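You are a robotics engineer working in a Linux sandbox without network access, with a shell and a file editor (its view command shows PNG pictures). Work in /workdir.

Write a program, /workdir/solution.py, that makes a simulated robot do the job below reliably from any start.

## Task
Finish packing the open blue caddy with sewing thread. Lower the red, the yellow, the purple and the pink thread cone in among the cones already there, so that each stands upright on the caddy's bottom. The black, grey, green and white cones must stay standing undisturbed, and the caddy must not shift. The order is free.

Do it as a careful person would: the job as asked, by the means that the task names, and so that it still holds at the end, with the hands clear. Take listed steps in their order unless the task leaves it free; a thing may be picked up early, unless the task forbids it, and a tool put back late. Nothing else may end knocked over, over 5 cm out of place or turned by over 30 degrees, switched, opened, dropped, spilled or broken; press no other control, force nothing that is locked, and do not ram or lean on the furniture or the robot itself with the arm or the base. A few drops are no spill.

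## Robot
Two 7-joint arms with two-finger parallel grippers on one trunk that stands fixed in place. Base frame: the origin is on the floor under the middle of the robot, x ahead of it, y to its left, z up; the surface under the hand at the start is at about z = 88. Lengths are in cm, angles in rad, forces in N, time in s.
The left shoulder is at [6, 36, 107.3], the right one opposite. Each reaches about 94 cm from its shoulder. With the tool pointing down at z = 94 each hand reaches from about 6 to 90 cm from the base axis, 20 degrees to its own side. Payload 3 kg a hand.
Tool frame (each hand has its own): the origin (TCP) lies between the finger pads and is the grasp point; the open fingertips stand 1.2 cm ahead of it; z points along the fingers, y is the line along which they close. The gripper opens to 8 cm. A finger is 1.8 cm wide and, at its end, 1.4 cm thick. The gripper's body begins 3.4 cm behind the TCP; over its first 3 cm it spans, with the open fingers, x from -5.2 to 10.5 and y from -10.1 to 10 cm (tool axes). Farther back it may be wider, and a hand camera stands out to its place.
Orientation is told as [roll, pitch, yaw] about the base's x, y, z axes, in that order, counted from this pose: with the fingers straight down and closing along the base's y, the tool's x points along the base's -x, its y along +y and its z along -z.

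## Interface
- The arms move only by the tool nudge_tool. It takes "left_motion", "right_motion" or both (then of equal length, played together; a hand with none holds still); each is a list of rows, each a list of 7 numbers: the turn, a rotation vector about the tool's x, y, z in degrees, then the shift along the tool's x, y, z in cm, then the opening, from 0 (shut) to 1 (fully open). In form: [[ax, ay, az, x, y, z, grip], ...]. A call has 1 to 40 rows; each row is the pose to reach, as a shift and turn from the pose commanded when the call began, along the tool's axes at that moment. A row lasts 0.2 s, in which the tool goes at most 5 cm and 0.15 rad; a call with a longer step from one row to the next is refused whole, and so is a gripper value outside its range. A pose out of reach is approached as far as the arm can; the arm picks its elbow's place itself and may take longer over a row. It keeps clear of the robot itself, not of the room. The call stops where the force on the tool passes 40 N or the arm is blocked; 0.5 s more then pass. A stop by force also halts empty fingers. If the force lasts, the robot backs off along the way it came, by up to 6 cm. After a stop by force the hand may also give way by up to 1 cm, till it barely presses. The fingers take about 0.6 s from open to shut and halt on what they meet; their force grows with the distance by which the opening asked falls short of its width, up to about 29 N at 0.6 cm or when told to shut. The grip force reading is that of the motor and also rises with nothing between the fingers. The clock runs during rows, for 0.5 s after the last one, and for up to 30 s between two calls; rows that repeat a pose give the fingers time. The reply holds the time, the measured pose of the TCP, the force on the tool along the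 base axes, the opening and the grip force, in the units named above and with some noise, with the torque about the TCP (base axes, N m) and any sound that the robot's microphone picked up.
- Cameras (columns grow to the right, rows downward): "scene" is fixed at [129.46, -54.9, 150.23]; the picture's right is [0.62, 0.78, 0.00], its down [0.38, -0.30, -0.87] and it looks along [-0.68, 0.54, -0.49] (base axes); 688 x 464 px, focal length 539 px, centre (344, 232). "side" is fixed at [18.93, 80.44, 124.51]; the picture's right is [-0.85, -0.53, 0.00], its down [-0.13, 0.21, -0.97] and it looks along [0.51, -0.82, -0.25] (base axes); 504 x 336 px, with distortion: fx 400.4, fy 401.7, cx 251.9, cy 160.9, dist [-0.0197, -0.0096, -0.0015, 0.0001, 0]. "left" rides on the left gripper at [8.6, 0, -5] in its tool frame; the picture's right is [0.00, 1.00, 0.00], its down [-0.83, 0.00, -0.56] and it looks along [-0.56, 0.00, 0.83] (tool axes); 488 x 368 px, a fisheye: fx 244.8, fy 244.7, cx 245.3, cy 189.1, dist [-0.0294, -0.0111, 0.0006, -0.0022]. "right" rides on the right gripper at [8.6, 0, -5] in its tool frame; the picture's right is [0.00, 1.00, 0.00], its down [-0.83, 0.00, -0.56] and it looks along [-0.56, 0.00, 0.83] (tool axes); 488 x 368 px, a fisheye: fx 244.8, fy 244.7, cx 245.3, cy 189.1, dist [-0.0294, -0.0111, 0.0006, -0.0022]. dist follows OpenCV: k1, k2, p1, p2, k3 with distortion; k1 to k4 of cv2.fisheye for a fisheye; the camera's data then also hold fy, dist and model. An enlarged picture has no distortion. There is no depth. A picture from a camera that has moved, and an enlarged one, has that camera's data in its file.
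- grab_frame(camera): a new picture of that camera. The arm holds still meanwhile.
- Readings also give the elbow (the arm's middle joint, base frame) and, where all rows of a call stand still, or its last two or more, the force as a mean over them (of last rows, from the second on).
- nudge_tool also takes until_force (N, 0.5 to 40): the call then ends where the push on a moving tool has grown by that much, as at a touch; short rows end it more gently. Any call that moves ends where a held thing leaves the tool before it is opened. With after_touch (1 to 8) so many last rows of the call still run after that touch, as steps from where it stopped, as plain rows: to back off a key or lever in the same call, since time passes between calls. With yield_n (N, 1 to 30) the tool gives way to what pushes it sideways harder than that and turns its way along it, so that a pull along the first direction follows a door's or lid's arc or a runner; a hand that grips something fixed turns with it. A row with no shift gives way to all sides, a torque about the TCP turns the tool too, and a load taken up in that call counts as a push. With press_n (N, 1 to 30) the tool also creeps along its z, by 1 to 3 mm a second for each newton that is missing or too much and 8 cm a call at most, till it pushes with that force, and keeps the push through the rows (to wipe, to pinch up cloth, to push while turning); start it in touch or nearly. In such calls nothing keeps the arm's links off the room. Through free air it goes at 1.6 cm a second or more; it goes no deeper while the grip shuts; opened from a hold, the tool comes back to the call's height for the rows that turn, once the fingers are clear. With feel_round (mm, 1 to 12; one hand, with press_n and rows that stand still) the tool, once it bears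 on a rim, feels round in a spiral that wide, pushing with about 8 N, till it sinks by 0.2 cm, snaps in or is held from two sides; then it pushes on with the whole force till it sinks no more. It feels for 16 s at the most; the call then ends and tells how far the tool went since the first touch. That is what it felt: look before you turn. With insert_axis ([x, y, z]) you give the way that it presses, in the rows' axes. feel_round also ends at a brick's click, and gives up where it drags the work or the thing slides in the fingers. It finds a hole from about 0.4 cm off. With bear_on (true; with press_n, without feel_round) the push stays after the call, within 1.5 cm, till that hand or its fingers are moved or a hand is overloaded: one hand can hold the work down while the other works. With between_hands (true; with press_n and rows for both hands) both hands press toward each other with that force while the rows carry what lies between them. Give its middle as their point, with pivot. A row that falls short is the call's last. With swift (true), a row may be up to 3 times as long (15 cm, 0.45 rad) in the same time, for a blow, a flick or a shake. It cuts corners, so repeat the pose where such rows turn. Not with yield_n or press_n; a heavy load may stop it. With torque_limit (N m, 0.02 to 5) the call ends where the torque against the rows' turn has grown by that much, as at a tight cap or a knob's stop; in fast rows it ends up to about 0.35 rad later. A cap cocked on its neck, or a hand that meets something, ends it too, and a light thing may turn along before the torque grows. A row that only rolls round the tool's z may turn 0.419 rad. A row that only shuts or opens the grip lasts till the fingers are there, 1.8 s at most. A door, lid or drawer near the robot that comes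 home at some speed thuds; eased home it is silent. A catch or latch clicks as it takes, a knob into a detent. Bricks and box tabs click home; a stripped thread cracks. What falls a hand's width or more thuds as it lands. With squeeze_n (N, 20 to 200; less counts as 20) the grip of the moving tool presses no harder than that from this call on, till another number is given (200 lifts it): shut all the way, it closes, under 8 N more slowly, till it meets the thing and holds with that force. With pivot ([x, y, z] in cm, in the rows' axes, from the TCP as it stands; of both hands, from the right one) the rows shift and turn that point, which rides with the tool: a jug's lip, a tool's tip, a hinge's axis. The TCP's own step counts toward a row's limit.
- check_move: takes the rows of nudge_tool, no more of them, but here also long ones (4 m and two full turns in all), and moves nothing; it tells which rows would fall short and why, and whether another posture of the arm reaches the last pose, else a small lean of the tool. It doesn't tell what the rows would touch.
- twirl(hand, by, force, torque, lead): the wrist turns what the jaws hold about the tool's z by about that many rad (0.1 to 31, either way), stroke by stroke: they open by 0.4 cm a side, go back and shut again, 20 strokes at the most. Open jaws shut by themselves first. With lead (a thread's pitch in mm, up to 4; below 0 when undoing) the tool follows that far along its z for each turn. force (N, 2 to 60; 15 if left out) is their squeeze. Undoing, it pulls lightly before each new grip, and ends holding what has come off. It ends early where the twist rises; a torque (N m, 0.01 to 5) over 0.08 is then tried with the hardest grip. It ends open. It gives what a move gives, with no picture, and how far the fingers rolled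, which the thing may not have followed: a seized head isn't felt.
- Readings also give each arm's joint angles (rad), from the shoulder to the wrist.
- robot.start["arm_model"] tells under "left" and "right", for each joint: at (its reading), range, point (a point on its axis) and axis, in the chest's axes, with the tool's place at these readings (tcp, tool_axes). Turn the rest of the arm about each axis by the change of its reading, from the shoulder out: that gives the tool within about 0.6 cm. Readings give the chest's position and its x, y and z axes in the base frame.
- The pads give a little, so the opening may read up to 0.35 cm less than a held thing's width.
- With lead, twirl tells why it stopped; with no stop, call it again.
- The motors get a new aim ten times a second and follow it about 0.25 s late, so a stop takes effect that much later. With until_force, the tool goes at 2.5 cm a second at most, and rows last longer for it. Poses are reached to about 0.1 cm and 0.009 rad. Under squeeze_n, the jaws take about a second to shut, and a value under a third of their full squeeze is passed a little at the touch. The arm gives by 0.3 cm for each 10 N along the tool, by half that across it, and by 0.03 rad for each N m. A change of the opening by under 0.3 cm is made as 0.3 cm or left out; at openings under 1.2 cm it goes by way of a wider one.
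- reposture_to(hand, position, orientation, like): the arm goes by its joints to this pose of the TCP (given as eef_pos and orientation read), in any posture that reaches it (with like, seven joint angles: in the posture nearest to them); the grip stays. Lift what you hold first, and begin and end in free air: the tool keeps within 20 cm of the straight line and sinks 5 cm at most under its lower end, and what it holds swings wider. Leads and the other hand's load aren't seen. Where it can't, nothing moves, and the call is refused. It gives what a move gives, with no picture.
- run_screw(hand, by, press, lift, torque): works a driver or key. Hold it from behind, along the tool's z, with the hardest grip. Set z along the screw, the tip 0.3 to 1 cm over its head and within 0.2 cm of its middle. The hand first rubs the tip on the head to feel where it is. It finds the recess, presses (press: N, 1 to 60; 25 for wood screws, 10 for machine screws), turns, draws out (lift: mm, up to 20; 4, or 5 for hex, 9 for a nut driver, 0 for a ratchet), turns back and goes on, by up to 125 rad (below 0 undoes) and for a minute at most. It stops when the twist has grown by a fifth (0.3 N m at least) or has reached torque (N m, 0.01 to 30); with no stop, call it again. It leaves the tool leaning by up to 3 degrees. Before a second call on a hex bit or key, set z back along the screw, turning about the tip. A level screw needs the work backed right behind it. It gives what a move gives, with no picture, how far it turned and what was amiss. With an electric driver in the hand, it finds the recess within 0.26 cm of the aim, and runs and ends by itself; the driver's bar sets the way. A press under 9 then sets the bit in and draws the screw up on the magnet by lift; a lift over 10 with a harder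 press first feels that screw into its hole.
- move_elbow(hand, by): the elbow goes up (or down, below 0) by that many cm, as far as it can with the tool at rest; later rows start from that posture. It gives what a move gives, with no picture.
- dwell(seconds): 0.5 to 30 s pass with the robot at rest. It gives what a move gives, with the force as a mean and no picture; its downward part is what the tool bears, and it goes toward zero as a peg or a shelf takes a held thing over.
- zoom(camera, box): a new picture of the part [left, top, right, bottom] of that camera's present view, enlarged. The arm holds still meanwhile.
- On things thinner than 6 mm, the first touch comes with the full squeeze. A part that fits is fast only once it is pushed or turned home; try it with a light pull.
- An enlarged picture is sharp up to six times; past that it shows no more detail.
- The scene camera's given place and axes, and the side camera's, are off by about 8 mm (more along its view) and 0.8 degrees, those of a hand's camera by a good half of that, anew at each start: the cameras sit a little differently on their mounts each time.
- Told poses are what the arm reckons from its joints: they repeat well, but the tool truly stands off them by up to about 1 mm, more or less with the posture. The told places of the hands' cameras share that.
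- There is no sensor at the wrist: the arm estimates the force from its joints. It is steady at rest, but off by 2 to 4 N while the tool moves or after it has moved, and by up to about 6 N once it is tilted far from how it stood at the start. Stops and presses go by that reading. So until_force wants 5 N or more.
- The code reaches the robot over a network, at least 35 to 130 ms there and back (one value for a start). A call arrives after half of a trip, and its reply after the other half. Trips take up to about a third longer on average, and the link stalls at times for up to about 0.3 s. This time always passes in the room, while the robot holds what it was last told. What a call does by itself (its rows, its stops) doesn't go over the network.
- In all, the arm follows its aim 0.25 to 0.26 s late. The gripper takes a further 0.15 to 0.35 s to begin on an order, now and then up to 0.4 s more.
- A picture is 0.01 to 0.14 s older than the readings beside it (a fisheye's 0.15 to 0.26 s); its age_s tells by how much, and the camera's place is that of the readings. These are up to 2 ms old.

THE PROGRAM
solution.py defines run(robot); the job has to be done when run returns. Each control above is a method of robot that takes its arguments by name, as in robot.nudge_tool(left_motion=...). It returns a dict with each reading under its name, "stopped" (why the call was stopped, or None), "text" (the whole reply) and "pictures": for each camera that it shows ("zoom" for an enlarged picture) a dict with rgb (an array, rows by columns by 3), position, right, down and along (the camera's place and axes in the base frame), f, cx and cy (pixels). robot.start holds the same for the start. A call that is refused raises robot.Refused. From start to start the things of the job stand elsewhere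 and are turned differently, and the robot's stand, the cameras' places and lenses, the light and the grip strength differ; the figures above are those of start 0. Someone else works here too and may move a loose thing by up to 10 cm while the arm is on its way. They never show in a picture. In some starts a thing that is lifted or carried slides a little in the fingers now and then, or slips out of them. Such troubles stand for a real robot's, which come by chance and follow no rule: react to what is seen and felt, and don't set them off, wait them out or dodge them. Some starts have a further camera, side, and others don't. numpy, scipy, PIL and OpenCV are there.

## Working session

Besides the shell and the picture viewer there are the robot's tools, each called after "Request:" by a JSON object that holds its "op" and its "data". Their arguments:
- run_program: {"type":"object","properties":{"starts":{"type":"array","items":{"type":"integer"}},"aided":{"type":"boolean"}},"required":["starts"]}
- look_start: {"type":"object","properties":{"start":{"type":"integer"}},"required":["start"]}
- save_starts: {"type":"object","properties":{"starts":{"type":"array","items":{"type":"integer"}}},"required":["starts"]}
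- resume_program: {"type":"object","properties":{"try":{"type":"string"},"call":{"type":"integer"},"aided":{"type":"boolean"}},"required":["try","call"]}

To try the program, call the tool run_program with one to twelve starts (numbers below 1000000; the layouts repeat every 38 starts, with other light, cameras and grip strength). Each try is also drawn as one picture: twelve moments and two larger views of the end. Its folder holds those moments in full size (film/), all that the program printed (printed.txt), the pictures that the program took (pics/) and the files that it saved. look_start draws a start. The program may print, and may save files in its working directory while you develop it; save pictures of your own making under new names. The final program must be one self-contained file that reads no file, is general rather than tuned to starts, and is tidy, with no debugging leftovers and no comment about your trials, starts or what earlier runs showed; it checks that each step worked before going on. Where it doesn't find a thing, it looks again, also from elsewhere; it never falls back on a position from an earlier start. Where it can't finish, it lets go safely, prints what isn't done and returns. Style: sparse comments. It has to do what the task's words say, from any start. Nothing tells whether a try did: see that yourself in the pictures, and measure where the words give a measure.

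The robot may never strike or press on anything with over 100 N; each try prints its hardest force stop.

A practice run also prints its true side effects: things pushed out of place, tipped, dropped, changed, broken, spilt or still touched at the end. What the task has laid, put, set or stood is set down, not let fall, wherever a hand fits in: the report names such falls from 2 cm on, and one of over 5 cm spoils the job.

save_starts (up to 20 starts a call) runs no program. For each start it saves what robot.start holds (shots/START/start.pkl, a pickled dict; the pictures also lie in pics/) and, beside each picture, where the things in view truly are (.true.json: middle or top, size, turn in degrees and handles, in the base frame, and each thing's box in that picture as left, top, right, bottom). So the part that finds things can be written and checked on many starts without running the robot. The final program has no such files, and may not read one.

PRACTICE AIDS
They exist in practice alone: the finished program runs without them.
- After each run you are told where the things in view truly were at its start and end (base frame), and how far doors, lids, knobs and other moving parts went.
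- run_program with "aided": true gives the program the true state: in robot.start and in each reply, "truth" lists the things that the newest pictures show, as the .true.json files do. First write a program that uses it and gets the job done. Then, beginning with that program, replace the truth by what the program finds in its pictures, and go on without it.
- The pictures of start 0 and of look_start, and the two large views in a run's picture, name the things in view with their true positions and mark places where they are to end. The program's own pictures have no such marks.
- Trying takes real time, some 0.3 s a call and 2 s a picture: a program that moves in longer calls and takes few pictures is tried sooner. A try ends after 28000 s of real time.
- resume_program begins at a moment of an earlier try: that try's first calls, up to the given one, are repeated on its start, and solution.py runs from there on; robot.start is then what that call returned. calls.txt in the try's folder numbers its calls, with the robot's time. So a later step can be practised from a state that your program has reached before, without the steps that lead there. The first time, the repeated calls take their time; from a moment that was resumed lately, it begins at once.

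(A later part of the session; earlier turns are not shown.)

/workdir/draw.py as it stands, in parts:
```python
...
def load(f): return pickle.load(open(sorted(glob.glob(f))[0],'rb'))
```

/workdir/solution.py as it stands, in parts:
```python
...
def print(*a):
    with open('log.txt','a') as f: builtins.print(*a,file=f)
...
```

View /workdir/v/a.png

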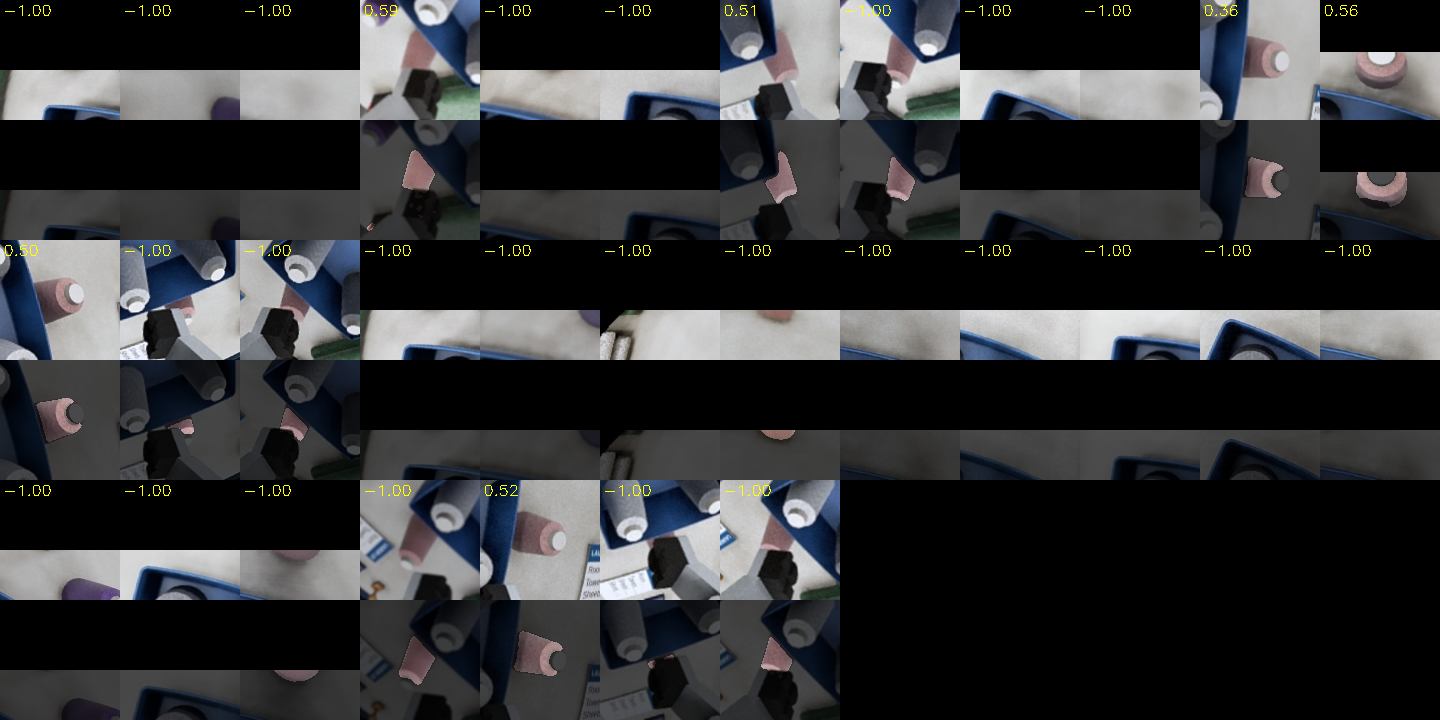

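```bash
cd /workdir && grep -nE " (209|210|211)\.[0-9]" runs/011_start61/calls.txt | cut -c1-200; head -3 runs/011_start61/calls.txt | cut -c1-200; grep -nE " (290|291|292)\.[0-9]" runs/011_start52/calls.txt | cut -c1-200;  grep -nE " (309|310|311)\.[0-9]" runs/011_start56/calls.txt | cut -c1-200
```

```text
98:98 210.6 s nudge_tool
99:99 211.8 s nudge_tool
1 2.5 s nudge_tool
2 3.9 s nudge_tool
3 6.3 s nudge_tool
141:141 291.3 s nudge_tool
142:142 292.3 s nudge_tool
156:156 309.8 s nudge_tool
157:157 310.9 s nudge_tool
```

```bash
cd /workdir && cat > rel.py <<'E'
import numpy as np
HAND='left'; MODE='steps'
def run(robot):
    def show(tag,r):
        p=np.array(r[HAND+'_eef_pos']); T=[t for t in r.get('truth',[]) if t['name']=='thread cone']
        t=min(T,key=lambda t:np.linalg.norm(np.array(t['centre'])-p)) if T else None
        print(tag,r['time'],p,r[HAND+'_opening'],r[HAND+'_contact_force'],t and (t['centre'],t['tilt'],t['foot_top_z']))
    show('start',robot.start)
    op=robot.start[HAND+'_opening']
    go=lambda rows,**k: robot.nudge_tool(**{HAND+'_motion':rows},**k)
    if MODE=='steps':
        for o in (op-.3,op,op+.35,op+.7,op+1.1,6.6): show(f'{o:.2f}',go([[0,0,0,0,0,0,o/8]]))
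    show('dwell',robot.dwell(seconds=1))
E
cp rel.py solution.py
```

```text
(no output)
```

Request:
{"op": "resume_program", "data": {"try": "011_start61", "call": 98, "aided": true}}

```text
start 61: the program ran to its end; ended at 220 s after 7 calls; force stops 0; side effects: none; picture: runs/012_start61/film.png
truly, at the start (base frame, cm): thread cone middle [70.2, 17.0, 93.7], turned -145.0 degrees; room caddy top [75.0, -9.4, 88.3], turned -90.0 degrees; thread cone middle [70.4, 26.8, 93.7], turned 81.0 degrees; thread cone middle [56.4, -16.3, 93.7], turned -123.0 degrees; thread cone middle [87.4, -40.5, 93.7], turned -81.0 degrees; thread cone middle [81.5, 1.1, 94.1], turned -180.0 degrees; thread cone middle [81.5, -19.9, 94.1], turned -180.0 degrees; thread cone middle [68.5, 1.1, 94.1], turned 180.0 degrees; thread cone middle [68.5, -19.9, 94.1], turned 180.0 degrees; laundry list pad middle [68.0, -48.0, 88.4], turned -86.0 degrees; room caddy middle [75.0, -9.4, 93.0], turned -90.0 degrees; film sleeve middle [75.0, 45.0, 88.0], its own corners [[85.0, 58.0, 88.0], [65.0, 58.0, 88.0], [65.0, 32.0, 88.0], [85.0, 32.0, 88.0]], 100% lying open
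truly, at the end (base frame, cm): thread cone middle [74.8, -3.7, 94.1], turned -114.0 degrees; room caddy top [75.0, -9.4, 88.3], turned -90.0 degrees; thread cone middle [68.9, -9.3, 94.1], turned 65.0 degrees; thread cone middle [56.4, -16.3, 93.7], turned -123.0 degrees; thread cone middle [80.8, -9.1, 94.1], turned -82.0 degrees; thread cone middle [81.5, 1.1, 94.1], turned -180.0 degrees; thread cone middle [81.5, -19.9, 94.1], turned -180.0 degrees; thread cone middle [68.5, 1.1, 94.1], turned -180.0 degrees; thread cone middle [68.5, -19.9, 94.1], turned -180.0 degrees; room caddy middle [75.0, -9.4, 93.0], turned -90.0 degrees; tickets drawer middle [70.4, 0.0, 69.8], slid to 0.0 (shut 0.0, open 39.0); laundry list pad middle [68.0, -48.0, 88.4], turned -86.0 degrees; folded hand towel middle [112.4, 2.0, 94.1], turned -88.0 degrees
truly, parts that move: bag sealer timer dial turns from -80 (shut) to 80 (open) degrees: -80 at the start, -80 to -80 on the way, -80 at the end; bag sealer arm turns from 0 (shut) to 18 (open) degrees: -0 at the start, -0 to -0 on the way, -0 at the end; tickets drawer slides from 0 (shut) to 390 (open) mm: 0 at the start, 0 to 0 on the way, 0 at the end; ticket printer print key slides from 0 (shut) to 3 (open) mm: -0 at the start, -0 to -0 on the way, -0 at the end; ticket printer power switch turns from 0 (shut) to 24 (open) degrees: -0 at the start, -0 to -0 on the way, -0 at the end; ticket printer lid turns from 0 (shut) to 95 (open) degrees: -0 at the start, -0 to -0 on the way, -0 at the end
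start 210.6 [69.19 -9.57 97.59] 4.94 [0.1, 0.0, 1.8] ([68.9, -9.4, 94.2], 0, [88.4, 99.9])
4.64 212.0 [69.18 -9.57 97.59] 4.98 [-0.1, -0.1, 1.8] ([68.9, -9.4, 94.2], 0, [88.4, 99.9])
4.94 213.3 [69.18 -9.57 97.59] 4.94 [-0.1, 0.0, 1.6] ([68.9, -9.4, 94.2], 0, [88.4, 99.9])
5.29 214.6 [69.18 -9.57 97.59] 5.24 [-0.5, 0.0, 1.6] ([68.9, -9.3, 94.1], 0, [88.4, 99.9])
5.64 215.8 [69.18 -9.57 97.59] 5.62 [-0.5, 0.1, 1.6] ([68.9, -9.3, 94.1], 0, [88.4, 99.9])
6.04 217.2 [69.18 -9.57 97.58] 6.04 [-0.4, 0.1, 1.5] ([68.9, -9.3, 94.1], 0, [88.4, 99.9])
6.60 218.2 [69.18 -9.57 97.59] 6.65 [-0.5, 0.0, 1.5] ([68.9, -9.3, 94.1], 0, [88.4, 99.9])
dwell 219.7 [69.18 -9.57 97.59] 6.65 [-0.5, 0.1, 1.6] ([68.9, -9.3, 94.1], 0, [88.4, 99.9])
```

```bash
cd /workdir && python3 - <<'E'
s=open('rel.py').read()
s=s.replace("HAND='left'; MODE='steps'","MODE='one'").replace("def run(robot):\n","def run(robot):\n    HAND=min(('left','right'),key=lambda h:robot.start[h+'_opening'])\n")
s=s.replace("    show('dwell'","    if MODE=='one': show('one',go([[0,0,0,0,0,0,6.6/8]]))\n    if MODE=='two':\n        for o in (op+.4,6.6): show(f'{o:.2f}',go([[0,0,0,0,0,0,o/8]]))\n    show('dwell'")
open('rel.py','w').write(s)
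E
cp rel.py solution.py
```

```text
(no output)
```

Request:
{"op": "resume_program", "data": {"try": "011_start61", "call": 98, "aided": true}}

```text
start 61: the program ran to its end; ended at 213 s after 2 calls; force stops 0; side effects: thread cone is still touched; picture: runs/013_start61/film.png
truly, at the start (base frame, cm): thread cone middle [70.2, 17.0, 93.7], turned -145.0 degrees; room caddy top [75.0, -9.4, 88.3], turned -90.0 degrees; thread cone middle [70.4, 26.8, 93.7], turned 81.0 degrees; thread cone middle [56.4, -16.3, 93.7], turned -123.0 degrees; thread cone middle [87.4, -40.5, 93.7], turned -81.0 degrees; thread cone middle [81.5, 1.1, 94.1], turned -180.0 degrees; thread cone middle [81.5, -19.9, 94.1], turned -180.0 degrees; thread cone middle [68.5, 1.1, 94.1], turned 180.0 degrees; thread cone middle [68.5, -19.9, 94.1], turned 180.0 degrees; laundry list pad middle [68.0, -48.0, 88.4], turned -86.0 degrees; room caddy middle [75.0, -9.4, 93.0], turned -90.0 degrees; film sleeve middle [75.0, 45.0, 88.0], its own corners [[85.0, 58.0, 88.0], [65.0, 58.0, 88.0], [65.0, 32.0, 88.0], [85.0, 32.0, 88.0]], 100% lying open
truly, at the end (base frame, cm): thread cone middle [74.8, -3.7, 94.1], turned -114.0 degrees; room caddy top [75.0, -9.4, 88.3], turned -90.0 degrees; thread cone middle [69.1, -8.6, 94.2], turned 66.0 degrees; thread cone middle [56.4, -16.3, 93.7], turned -123.0 degrees; thread cone middle [80.8, -9.1, 94.1], turned -82.0 degrees; thread cone middle [81.5, 1.1, 94.1], turned -180.0 degrees; thread cone middle [81.5, -19.9, 94.1], turned -180.0 degrees; thread cone middle [68.5, 1.1, 94.1], turned -180.0 degrees; thread cone middle [68.5, -19.9, 94.1], turned -180.0 degrees; room caddy middle [75.0, -9.4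, 93.0], turned -90.0 degrees; tickets drawer middle [70.4, 0.0, 69.8], slid to 0.0 (shut 0.0, open 39.0); laundry list pad middle [68.0, -48.0, 88.4], turned -86.0 degrees; folded hand towel middle [112.4, 2.0, 94.1], turned -88.0 degrees
truly, parts that move: tickets drawer slides from 0 (shut) to 390 (open) mm: 0 at the start, 0 to 0 on the way, 0 at the end
start 210.6 [69.19 -9.57 97.59] 4.94 [0.1, 0.0, 1.8] ([68.9, -9.4, 94.2], 0, [88.4, 99.9])
one 211.8 [69.19 -9.56 97.58] 6.65 [0.3, 0.7, 1.1] ([69.1, -8.6, 94.2], 0, [88.4, 99.9])
dwell 213.4 [69.19 -9.56 97.58] 6.65 [0.3, 0.8, 1.2] ([69.1, -8.6, 94.2], 0, [88.4, 99.9])
```

```bash
cd /workdir && sed "s/^MODE='one'/MODE='two'/" rel.py > solution.py
```

```text
(no output)
```

Request:
{"op": "resume_program", "data": {"try": "011_start61", "call": 98, "aided": true}}

```text
start 61: the program ran to its end; ended at 215 s after 3 calls; force stops 0; side effects: none; picture: runs/014_start61/film.png
truly, at the start (base frame, cm): thread cone middle [70.2, 17.0, 93.7], turned -145.0 degrees; room caddy top [75.0, -9.4, 88.3], turned -90.0 degrees; thread cone middle [70.4, 26.8, 93.7], turned 81.0 degrees; thread cone middle [56.4, -16.3, 93.7], turned -123.0 degrees; thread cone middle [87.4, -40.5, 93.7], turned -81.0 degrees; thread cone middle [81.5, 1.1, 94.1], turned -180.0 degrees; thread cone middle [81.5, -19.9, 94.1], turned -180.0 degrees; thread cone middle [68.5, 1.1, 94.1], turned 180.0 degrees; thread cone middle [68.5, -19.9, 94.1], turned 180.0 degrees; laundry list pad middle [68.0, -48.0, 88.4], turned -86.0 degrees; room caddy middle [75.0, -9.4, 93.0], turned -90.0 degrees; film sleeve middle [75.0, 45.0, 88.0], its own corners [[85.0, 58.0, 88.0], [65.0, 58.0, 88.0], [65.0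, 32.0, 88.0], [85.0, 32.0, 88.0]], 100% lying open
truly, at the end (base frame, cm): thread cone middle [74.8, -3.7, 94.1], turned -114.0 degrees; room caddy top [75.0, -9.4, 88.3], turned -90.0 degrees; thread cone middle [69.0, -9.2, 94.1], turned 66.0 degrees; thread cone middle [56.4, -16.3, 93.7], turned -123.0 degrees; thread cone middle [80.8, -9.1, 94.1], turned -82.0 degrees; thread cone middle [81.5, 1.1, 94.1], turned -180.0 degrees; thread cone middle [81.5, -19.9, 94.1], turned -180.0 degrees; thread cone middle [68.5, 1.1, 94.1], turned -180.0 degrees; thread cone middle [68.5, -19.9, 94.1], turned -180.0 degrees; room caddy middle [75.0, -9.4, 93.0], turned -90.0 degrees; tickets drawer middle [70.4, 0.0, 69.8], slid to 0.0 (shut 0.0, open 39.0); laundry list pad middle [68.0, -48.0, 88.4], turned -86.0 degrees; folded hand towel middle [112.4, 2.0, 94.1], turned -88.0 degrees
truly, parts that move: tickets drawer slides from 0 (shut) to 390 (open) mm: 0 at the start, 0 to 0 on the way, 0 at the end
start 210.6 [69.19 -9.57 97.59] 4.94 [0.1, 0.0, 1.8] ([68.9, -9.4, 94.2], 0, [88.4, 99.9])
5.34 211.8 [69.19 -9.56 97.59] 5.36 [0.2, 0.0, 1.5] ([69.0, -9.2, 94.2], 0, [88.4, 99.9])
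6.60 213.0 [69.19 -9.56 97.59] 6.65 [0.0, -0.3, 1.7] ([69.0, -9.2, 94.1], 0, [88.4, 99.9])
dwell 214.6 [69.19 -9.56 97.58] 6.65 [0.0, -0.3, 1.7] ([69.0, -9.2, 94.1], 0, [88.4, 99.9])
```

Request:
{"op": "resume_program", "data": {"try": "011_start52", "call": 141, "aided": true}}

```text
start 52: the program ran to its end; ended at 295 s after 3 calls; force stops 0; side effects: none; picture: runs/015_start52/film.png
truly, at the start (base frame, cm): thread cone middle [63.2, 22.0, 93.7], turned 59.0 degrees; room caddy top [83.7, -2.0, 88.3], turned -90.0 degrees; thread cone middle [91.9, 44.1, 93.7], turned 45.0 degrees; thread cone middle [78.1, -26.5, 93.7], turned -90.0 degrees; thread cone middle [92.8, -44.8, 93.7], turned 38.0 degrees; thread cone middle [90.2, 8.5, 94.1], turned 180.0 degrees; thread cone middle [90.2, -12.5, 94.1], turned 180.0 degrees; thread cone middle [77.2, 8.5, 94.1], turned 180.0 degrees; thread cone middle [77.2, -12.5, 94.1], turned 180.0 degrees; laundry list pad middle [68.0, -48.0, 88.4], turned -86.0 degrees; film sleeve middle [75.0, 45.0, 88.0], its own corners [[85.0, 58.0, 88.0], [65.0, 58.0, 88.0], [65.0, 32.0, 88.0], [85.0, 32.0, 88.0]], 100% lying open
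truly, at the end (base frame, cm): thread cone middle [83.7, 4.2, 94.1], turned 80.0 degrees; room caddy top [83.7, -2.0, 88.3], turned -90.0 degrees; thread cone middle [91.9, 44.1, 93.7], turned 45.0 degrees; thread cone middle [78.1, -26.5, 93.7], turned -90.0 degrees; thread cone middle [89.3, -2.3, 94.1], turned 39.0 degrees; thread cone middle [90.2, 8.5, 94.1], turned 180.0 degrees; thread cone middle [90.2, -12.5, 94.1], turned 180.0 degrees; thread cone middle [77.2, 8.5, 94.1], turned 180.0 degrees; thread cone middle [77.2, -12.5, 94.1], turned 180.0 degrees; room caddy middle [83.7, -2.0, 93.0], turned -90.0 degrees; folded hand towel middle [112.4, 2.0, 94.1], turned -88.0 degrees; folded hand towel middle [113.5, 2.1, 98.2], turned -89.0 degrees; folded hand towel middle [112.6, 2.2, 90.0], turned -92.0 degrees; bag sealer timer dial middle [96.8, 30.0, 91.2], turned to -80.0 degrees (shut -80.0, open 80.0); tickets drawer middle [70.4, 0.0, 69.8], slid to 0.0 (shut 0.0, open 39.0); laundry list pad middle [68.0, -48.0, 88.4], turned -86.0 degrees
truly, parts that move: bag sealer timer dial turns from -80 (shut) to 80 (open) degrees: -80 at the start, -80 to -80 on the way, -80 at the end; bag sealer arm turns from 0 (shut) to 18 (open) degrees: -0 at the start, -0 to -0 on the way, -0 at the end; ticket printer print key slides from 0 (shut) to 3 (open) mm: -0 at the start, -0 to -0 on the way, -0 at the end; ticket printer lid turns from 0 (shut) to 95 (open) degrees: -0 at the start, -0 to -0 on the way, -0 at the end; tickets drawer slides from 0 (shut) to 390 (open) mm: 0 at the start, 0 to 0 on the way, 0 at the end
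start 291.3 [83.78  3.7  98.03] 4.81 [0.6, 1.3, 4.0] ([83.8, 3.9, 94.4], 6, [88.3, 100.5])
5.21 292.6 [83.78  3.71 98.04] 5.22 [-0.1, 1.8, 3.4] ([83.8, 3.9, 94.3], 3, [88.4, 100.2])
6.60 293.8 [83.78  3.7  98.04] 6.62 [0.0, 1.2, 3.1] ([83.7, 4.2, 94.1], 0, [88.4, 99.9])
dwell 295.3 [83.78  3.71 98.04] 6.62 [0.0, 1.3, 3.2] ([83.7, 4.2, 94.1], 0, [88.4, 99.9])
```

```bash
cd /workdir && python3 - <<'E'
import pickle,numpy as np
s=pickle.load(open('shots/0/start.pkl','rb'))
m=s['arm_model']
for h in ('left','right'):
    print(h,[(j['at'],j['range']) for j in m[h]['joints']] if 'joints' in m[h] else m[h])
E
grep -h CHECK runs/0*/log.txt | sort | uniq -c | cut -c1-420
```

```text
left {'at': [0.13753, -0.29426, 0.14416, 2.26718, 0.04573, 1.16815, 0.25429], 'range': [[-2.86234, 2.86234], [-1.72788, 1.72788], [-2.86234, 2.86234], [0.10472, 3.03687], [-2.86234, 2.86234], [-0.57596, 3.12414], [-3.64774, 2.07694]], 'point': [[6.0, 36.0, 0.0], [6.0, 36.0, 0.0], [-3.08, 37.26, 30.24], [4.5, 35.01, 32.61], [41.67, 24.83, 25.07], [41.67, 24.83, 25.07], [50.16, 22.59, 14.35]], 'axis': [[0.0, 0.0, -1.0], [0.137, 0.9906, 0.0], [0.2873, -0.0397, -0.957], [0.2718, 0.9615, 0.0417], [-0.8889, 0.2342, 0.3937], [0.2546, 0.967, -0.0004], [0.0021, -0.0001, 1.0]], 'slides': [False, False, False, False, False, False, False], 'tcp': [50.14, 22.59, 4.35], 'tool_axes': [[-1.0, 0.0032, 0.0021], [0.0032, 1.0, 0.0001], [-0.0021, 0.0001, -1.0]]}
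right {'at': [0.02705, -0.21468, 0.07802, 2.23891, 0.01885, 1.11631, 0.09425], 'range': [[-2.86234, 2.86234], [-1.72788, 1.72788], [-2.86234, 2.86234], [0.10472, 3.03687], [-2.86234, 2.86234], [-0.57596, 3.12414], [-3.64774, 2.07694]], 'point': [[6.0, -36.0, 0.0], [6.0, -36.0, 0.0], [-0.73, -36.18, 30.88], [7.29, -35.32, 32.63], [45.23, -31.55, 23.19], [45.23, -31.55, 23.19], [53.99, -30.71, 12.5]], 'axis': [[0.0, 0.0, 1.0], [-0.0271, 0.9996, 0.0], [-0.2129, -0.0058, 0.9771], [-0.1031, 0.9945, -0.0166], [0.8946, 0.0854, -0.4387], [-0.0948, 0.9955, 0.0004], [0.0003, 0.0004, -1.0]], 'slides': [False, False, False, False, False, False, False], 'tcp': [54.0, -30.71, 2.5], 'tool_axes': [[-1.0, -0.0008, -0.0003], [-0.0008, 1.0, 0.0004], [0.0003, 0.0004, -1.0]]}
    117    CHECK every row is in reach
```

```bash
cd /workdir && ls && cat mk.sh && wc -l src/*.py dev.py && cat src/p1_geom.py
```

```text
__pycache__
base.py
camlib.py
cstat.py
draw.py
e1.py
e2.py
e3.py
ev.sh
hm.py
j1.txt
j2.txt
kin.py
mk.sh
mont.py
o1.txt
o2.txt
pics
prof.py
rel.py
runs
shots
solution.py
src
src_v1
start0
summ.py
t1.py
t10.py
t2.py
t3.py
t4.py
t5.py
t6.py
t7.py
t8.py
t9.py
tplan.py
true_mounts.pk
tv1.py
tv2.py
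tv3.py
tv4.py
tv5.py
tv6.py
v
#!/bin/bash
cd /workdir; cat src/p1_geom.py src/p2_vision.py src/p3_arm.py src/p4_job.py ${@/#/src/} > solution.py; python3 -m py_compile solution.py && wc -l solution.py
   87 src/aided.py
   45 src/dev.py
  313 src/p1_geom.py
  255 src/p2_vision.py
   77 src/p3_arm.py
  277 src/p4_job.py
 1054 totalwc: dev.py: No such file or directory
```

```bash
cd /workdir && cat src/p2_vision.py
```

```text
# ---------------------------------------------------------------- vision

def rings(profile, step):
    return np.array([radius * heading(angle) + z * UP for radius, z in profile for angle in range(0, 360, step)])


def lattice(xs, ys, zs):
    return np.stack(np.meshgrid(xs, ys, zs, indexing="ij"), axis=-1)


# Hue, its tolerance and the least saturation. Red and pink differ only in the saturation that they reach.
COLOURS = {"red": (0, 20, 0.12), "pink": (357, 24, 0.1), "yellow": (44, 11, 0.3), "purple": (266, 22, 0.17),
           "blue": (216, 14, 0.36)}
DEEP_RED = 0.43
# How the shoulders of the cones look in the caddy, whose blue light falsifies the colour of their sides.
SHOULDER_TINTS = {"red": (1, 0.35, 0.35), "yellow": (1, 0.87, 0.37), "purple": (0.71, 0.57, 1), "pink": (1, 0.86, 0.87),
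                  "green": (0.73, 1, 0.82), "black to white": (0.96, 0.96, 1)}

# A convex shape in its own axes: points that span it, and points well within it.
Shape = namedtuple("Shape", "hull filling")
THREAD = Shape(rings([(3.33, 1.03), (2.27, 10.0), (1.33, 10.55)], 5),
               rings([(2.5, 2.0), (2.2, 5.0), (1.9, 8.5)], 60))
BOX = Shape(lattice([-1, 1], [-1, 1], [0, 1]).reshape(-1, 3) * [*CADDY_HALF, CADDY_RIM - TABLE],
            lattice([-0.9, 0, 0.9], [-0.9, -0.3, 0.3, 0.9], [0.1, 0.9]).reshape(-1, 3) * [*CADDY_HALF, CADDY_RIM - TABLE])

# The ways a thing may have moved: shifts along, then turns about, the base axes.
STANDING, ON_COUNTER, ANYHOW = [0, 1], [0, 1, 5], [0, 1, 2, 3, 4, 5]

MOUNT_DOUBT = [0.35, 0.35, 0.55, 0.27, 0.27, 0.27]

Sighting = namedtuple("Sighting", "origin axes match")
Edges = namedtuple("Edges", "points pixels normals share")


class View:
    """One picture; the mount corrects its camera's told place (a shift, then a turn, in the camera's axes)."""

    def __init__(self, picture, mount=(0.0,) * 6):
        self.picture = picture
        self.focal = np.array([picture["f"], picture.get("fy", picture["f"])])
        self.middle = np.array([picture["cx"], picture["cy"]])
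        self.dist = np.r_[picture.get("dist", []), np.zeros(4)][:4]
        self.fisheye = picture.get("model") == "fisheye"
        self.remount(mount)
        self.rgb = np.asarray(picture["rgb"], np.float32)
        self.rgb = self.rgb / self.counter_tint()
        self.hsv = cv2.cvtColor(cv2.GaussianBlur(self.rgb, (0, 0), 0.8), cv2.COLOR_RGB2HSV)
        self.masks = {}

    def remount(self, mount):
        told = np.column_stack([self.picture[name] for name in ("right", "down", "along")])
        self.position = self.picture["position"] + told @ mount[:3]
        self.axes = told @ Rotation.from_rotvec(mount[3:], degrees=True).as_matrix()

    def project(self, points):
        local = (points - self.position) @ self.axes
        flat, depth = local[..., :2], local[..., 2:]
        if self.fisheye:
            radius = np.linalg.norm(flat, axis=-1, keepdims=True) + 1e-9
            angle = np.minimum(np.arctan2(radius, depth), 1.5)
            flat = flat / radius * angle * np.polyval([*self.dist[::-1], 1], angle ** 2)
        else:
            flat = flat / np.maximum(depth, 1.0)
            flat = flat * np.polyval([*self.dist[1::-1], 1], np.minimum((flat ** 2).sum(-1, keepdims=True), 1))
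        return self.middle + self.focal * flat

    @staticmethod
    def sample(image, pixels):
        """The image's values at a two-dimensional array of pixels, NaN outside it."""
        return cv2.remap(image, pixels.astype(np.float32), None, cv2.INTER_LINEAR,
                         borderMode=cv2.BORDER_CONSTANT, borderValue=(np.nan,) * 4)

    def counter_tint(self):
        seen = self.sample(self.rgb, self.project(lattice(range(45, 100), range(-65, 65), [TABLE])[:, :, 0]))
        pale = seen[(seen.min(axis=2) > 0.6 * seen.max(axis=2)) & (seen.min(axis=2) > 60)]
        return np.median(pale / pale.mean(axis=1, keepdims=True), axis=0) if len(pale) > 50 else np.float32(1)

    def mask(self, colour):
        if colour not in self.masks:
            hue, tolerance, least = COLOURS[colour]
            h, s, v = cv2.split(self.hsv)
            inside = (np.abs((h - hue + 180) % 360 - 180) < tolerance) & (s > least) & (v > 14)
            if colour in ("red", "pink"):
                deep = ndimage.binary_opening(inside & (s > DEEP_RED) & (v > 30), iterations=1)
                from_deep = cv2.distanceTransform((~deep).astype(np.uint8), cv2.DIST_L2, 3)
                inside &= from_deep < 20 if colour == "red" else from_deep > 5
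            inside = cv2.medianBlur(inside.astype(np.uint8), 5)
            self.masks[colour] = ndimage.binary_fill_holes(inside).astype(np.float32)
        return self.masks[colour]

    def outline(self, hull, count=120):
        """Points round a convex body's outline, their pixels and the outward normals there."""
        rays = hull - self.position
        toward = unit(unit(rays).mean(axis=0))
        flat = rays @ np.linalg.svd(toward[None])[2][1:].T / np.maximum(rays @ toward, 0.1)[:, None]
        loop = cv2.convexHull((1000 * flat).astype(np.float32), returnPoints=False).ravel()
        loop = np.r_[loop, loop[0]]
        run = np.r_[0, np.cumsum(np.linalg.norm(np.diff(flat[loop], axis=0), axis=1))]
        stations = (np.arange(count) + 0.5) / count * run[-1]
        points = np.column_stack([np.interp(stations, run, values) for values in hull[loop].T])
        pixels = self.project(points)
        normals = unit((np.roll(pixels, -1, axis=0) - np.roll(pixels, 1, axis=0))[:, ::-1] * [1, -1])
        return points, pixels, normals * np.sign(((pixels - pixels.mean(axis=0)) * normals).sum())

    def edges(self, shape, colour, origin, axes, reach):
        """Where the colour ends, looked for within reach (pixels) of the shape's outline."""
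        points, pixels, normals = self.outline(origin + shape.hull @ axes.T)
        offsets = np.arange(-reach - 4, reach + 5)
        profiles = self.sample(self.mask(colour), pixels[:, None] + offsets[:, None] * normals[:, None])
        in_view = np.isfinite(profiles[:, reach:reach + 9]).all(axis=1)
        if shape is THREAD:
            to_core = origin + 11.0 * axes[:, 2] - self.position
            in_view &= np.linalg.norm(np.cross(unit(points - self.position), to_core), axis=1) > 1.7
        step = ndimage.correlate1d(profiles, np.r_[np.ones(4), 0, -np.ones(4)] / 4, axis=1)[:, 4:-4]
        step = np.nan_to_num(step) - 0.2 * np.abs(offsets[4:-4]) / reach
        pixels = pixels + offsets[4:-4][step.argmax(axis=1), None] * normals
        # The edge lies where the colour is half way between that within and that without.
        across = self.sample(self.rgb, pixels[:, None] + np.arange(-4, 4.1, 0.5)[:, None] * normals[:, None])
        across -= (1.0 if colour == "blue" else 0.7) * across.mean(axis=2, keepdims=True)
        within, without = across[:, :3].mean(axis=1), across[:, -3:].mean(axis=1)
        contrast = ((within - without) ** 2).sum(axis=1)
        part = np.einsum("nkc,nc->nk", across[:, 3:-3] - without[:, None], within - without) / (contrast[:, None] + 1)
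        pixels = pixels + 0.5 * (np.clip(part, 0, 1) - 0.5).sum(axis=1, keepdims=True) * normals
        good = in_view & (step.max(axis=1) > 0.5) & (contrast > 60)
        share = good.sum() / max(in_view.sum(), 0.4 * len(good))
        return Edges((points[good] - origin) @ axes, pixels[good], normals[good], share)

    def misfit(self, edges, origin, axes):
        return ((self.project(origin + edges.points @ axes.T) - edges.pixels) * edges.normals).sum(axis=1)

    def filled(self, shape, colour, origins, axes):
        """How much of the shape shows the colour, for each of the origins."""
        values = self.sample(self.mask(colour), self.project(origins[:, None] + shape.filling @ axes.T))
        return np.nansum(values, axis=1) / np.maximum(np.isfinite(values).sum(axis=1), 0.5 * len(shape.filling))

    def disc(self, centres, radius):
        """From -1 to 1, how plainly a level disc is lighter than what surrounds it, for each of the centres."""
        within, without = (self.sample(self.rgb.mean(axis=2), self.project(centres[:, None] + rings([(r, 0)], 15)))
                           for r in (radius - 0.15, radius + 0.15))
        return np.nan_to_num(np.tanh((within - without) / 25)).mean(axis=1)

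    def shoulder_colour(self, foot):
        seen = np.nanmedian(self.sample(self.rgb, self.project(foot + rings([(1.8, 10.3)], 20))[None])[0], axis=0)
        return min(SHOULDER_TINTS, key=lambda colour: np.linalg.norm(seen / seen.max() - SHOULDER_TINTS[colour]))


def displaced(origin, axes, freedom, values):
    change = np.zeros(6)
    change[freedom] = values
    return origin + change[:3], Rotation.from_rotvec(change[3:], degrees=True).as_matrix() @ axes


def fit(view, shape, colour, origin, axes, freedom, doubt=2.0):
    """Move a shape, known to within doubt cm, till its outline lies on the colour's edges."""
    first = doubt * view.focal[0] / np.linalg.norm(origin + axes @ shape.filling.mean(axis=0) - view.position)
    for reach in np.geomspace(np.clip(first, 4, 45), 3, 5).round().astype(int):
        edges = view.edges(shape, colour, origin, axes, reach)
        if len(edges.points) < 12:
            return Sighting(origin, axes, 0.0)

        def residuals(values):
            return np.r_[view.misfit(edges, *displaced(origin, axes, freedom, values)), 0.3 * values]

        solution = least_squares(residuals, np.zeros(len(freedom)), loss="cauchy", f_scale=reach / 4, max_nfev=12)
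        origin, axes = displaced(origin, axes, freedom, solution.x)
    close = np.mean(np.abs(view.misfit(edges, origin, axes)) < 2)
    filled = view.filled(shape, colour, origin[None], axes)[0]
    return Sighting(origin, axes, float(close * edges.share * min(1, filled / 0.65)))


def search(view, shape, colour, height, turns, freedom):
    """Sightings of a shape anywhere on the counter, tried with each of the given axes; the best comes first."""
    size = np.ptp(shape.hull, axis=0)[0]
    places = lattice(np.arange(30, 116, size / 8), np.arange(-80, 81, size / 8), [height]).reshape(-1, 3)
    found = []
    for axes in turns:
        filled = view.filled(shape, colour, places, axes)
        for _ in range(3):
            if filled.max() < 0.45:
                break
            near = np.linalg.norm(places - places[filled.argmax()], axis=1) < 1.2 * size
            start = places[near & (filled > 0.93 * filled.max())].mean(axis=0)
            found.append(fit(view, shape, colour, start, axes, freedom, size / 3))
            filled[near] = 0
    return sorted(found, key=lambda seen: -seen.match)


def standing_cones(view, colour, caddy):
    return [seen for seen in search(view, THREAD, colour, TABLE, [UPRIGHT], STANDING)
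            if seen.match > 0.6 and caddy.outside(seen.origin) > 1.5]


def cones_in_caddy(view, caddy):
    """(colour, foot) of the cones that stand upright in the caddy, told by the circles of their tips and shoulders."""
    room = CADDY_HALF - CONE_RADIUS + 0.4
    spots = lattice(np.arange(-room[0], room[0], 0.15), np.arange(-room[1], room[1], 0.15), [0]).reshape(-1, 3)
    feet = caddy.world(spots[:, :2])
    plainness = (view.disc(feet + CONE_HEIGHT * UP, CORE_RADIUS) + view.disc(feet + 10.0 * UP, 2.27)) / 2
    found = []
    while plainness.max() > 0.38:
        foot = feet[plainness.argmax()]
        found.append((view.shoulder_colour(foot), foot))
        plainness[np.linalg.norm(feet - foot, axis=1) < 5.5] = -1
    return found


def bare_spots(view, hand):
    """Places on the hand's side of the counter with only its even, colourless top near them; the roomiest first."""
    places = lattice(range(44, 88), SIDE[hand] * np.arange(-10, 56), [TABLE])[:, :, 0]
    _, s, v = cv2.split(np.nan_to_num(view.sample(view.hsv, view.project(places))))
    bare = (ndimage.morphological_gradient(v, size=3) < 0.1 * v) & (s < 0.07) & (v > 0.45 * np.percentile(v, 90))
    room = ndimage.distance_transform_edt(np.pad(bare, 1))[1:-1, 1:-1]
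    spots = []
    while room.max() > 4.5:
        spots.append(places.reshape(-1, 3)[room.argmax()])
        room[np.linalg.norm(places - spots[-1], axis=2) < 9] = 0
    return spots


def calibrate(views, things):
    """Adjust the hand cameras' mounts and the things' places till all outlines agree; returns the mounts.

    views lists (hand, view) pairs; things holds a Sighting for each colour and is brought up to date."""
    def unpack(values):
        mounts = dict(zip(SIDE, values[:12].reshape(2, 6)))
        for hand, view in views:
            view.remount(mounts[hand])
        return mounts, {colour: displaced(thing.origin, thing.axes, ON_COUNTER, change * [1, 1, colour == "blue"])
                        for (colour, thing), change in zip(things.items(), values[12:].reshape(-1, 3))}

    def residuals(values):
        poses = unpack(values)[1]
        misfits = np.concatenate([view.misfit(edges, *poses[colour]) for view, colour, edges in outlines])
        softened = 0.2 * np.sign(misfits) * np.sqrt(np.log1p((misfits / 0.7) ** 2))
        return np.r_[softened, values[:12] / np.tile(MOUNT_DOUBT, 2), 0.05 * values[12:]]

    values = np.zeros(12 + 3 * len(things))
    for doubt in (2.5, 0.7):
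        outlines = []
        for colour, pose in unpack(values)[1].items():
            shape, freedom = (BOX, ANYHOW) if colour == "blue" else (THREAD, [0, 1, 2])
            for _, view in views:
                seen = fit(view, shape, colour, *pose, freedom, doubt)
                if seen.match > 0.6 and np.linalg.norm(seen.origin - view.position) < 60:
                    edges = view.edges(shape, colour, seen.origin, seen.axes, 3)
                    # The caddy's foot fades into its shadow, and a cone's core hides part of its shoulder.
                    sharp = (edges.points[:, 2] > 9.9) == (colour == "blue")
                    sharp &= np.abs(view.misfit(edges, seen.origin, seen.axes)) < 2
                    outlines.append((view, colour, Edges(*(part[sharp] for part in edges[:3]), edges.share)))
        values = least_squares(residuals, values).x
    mounts, poses = unpack(values)
    things.update({colour: Sighting(*pose, things[colour].match) for colour, pose in poses.items()})
    return mounts
```

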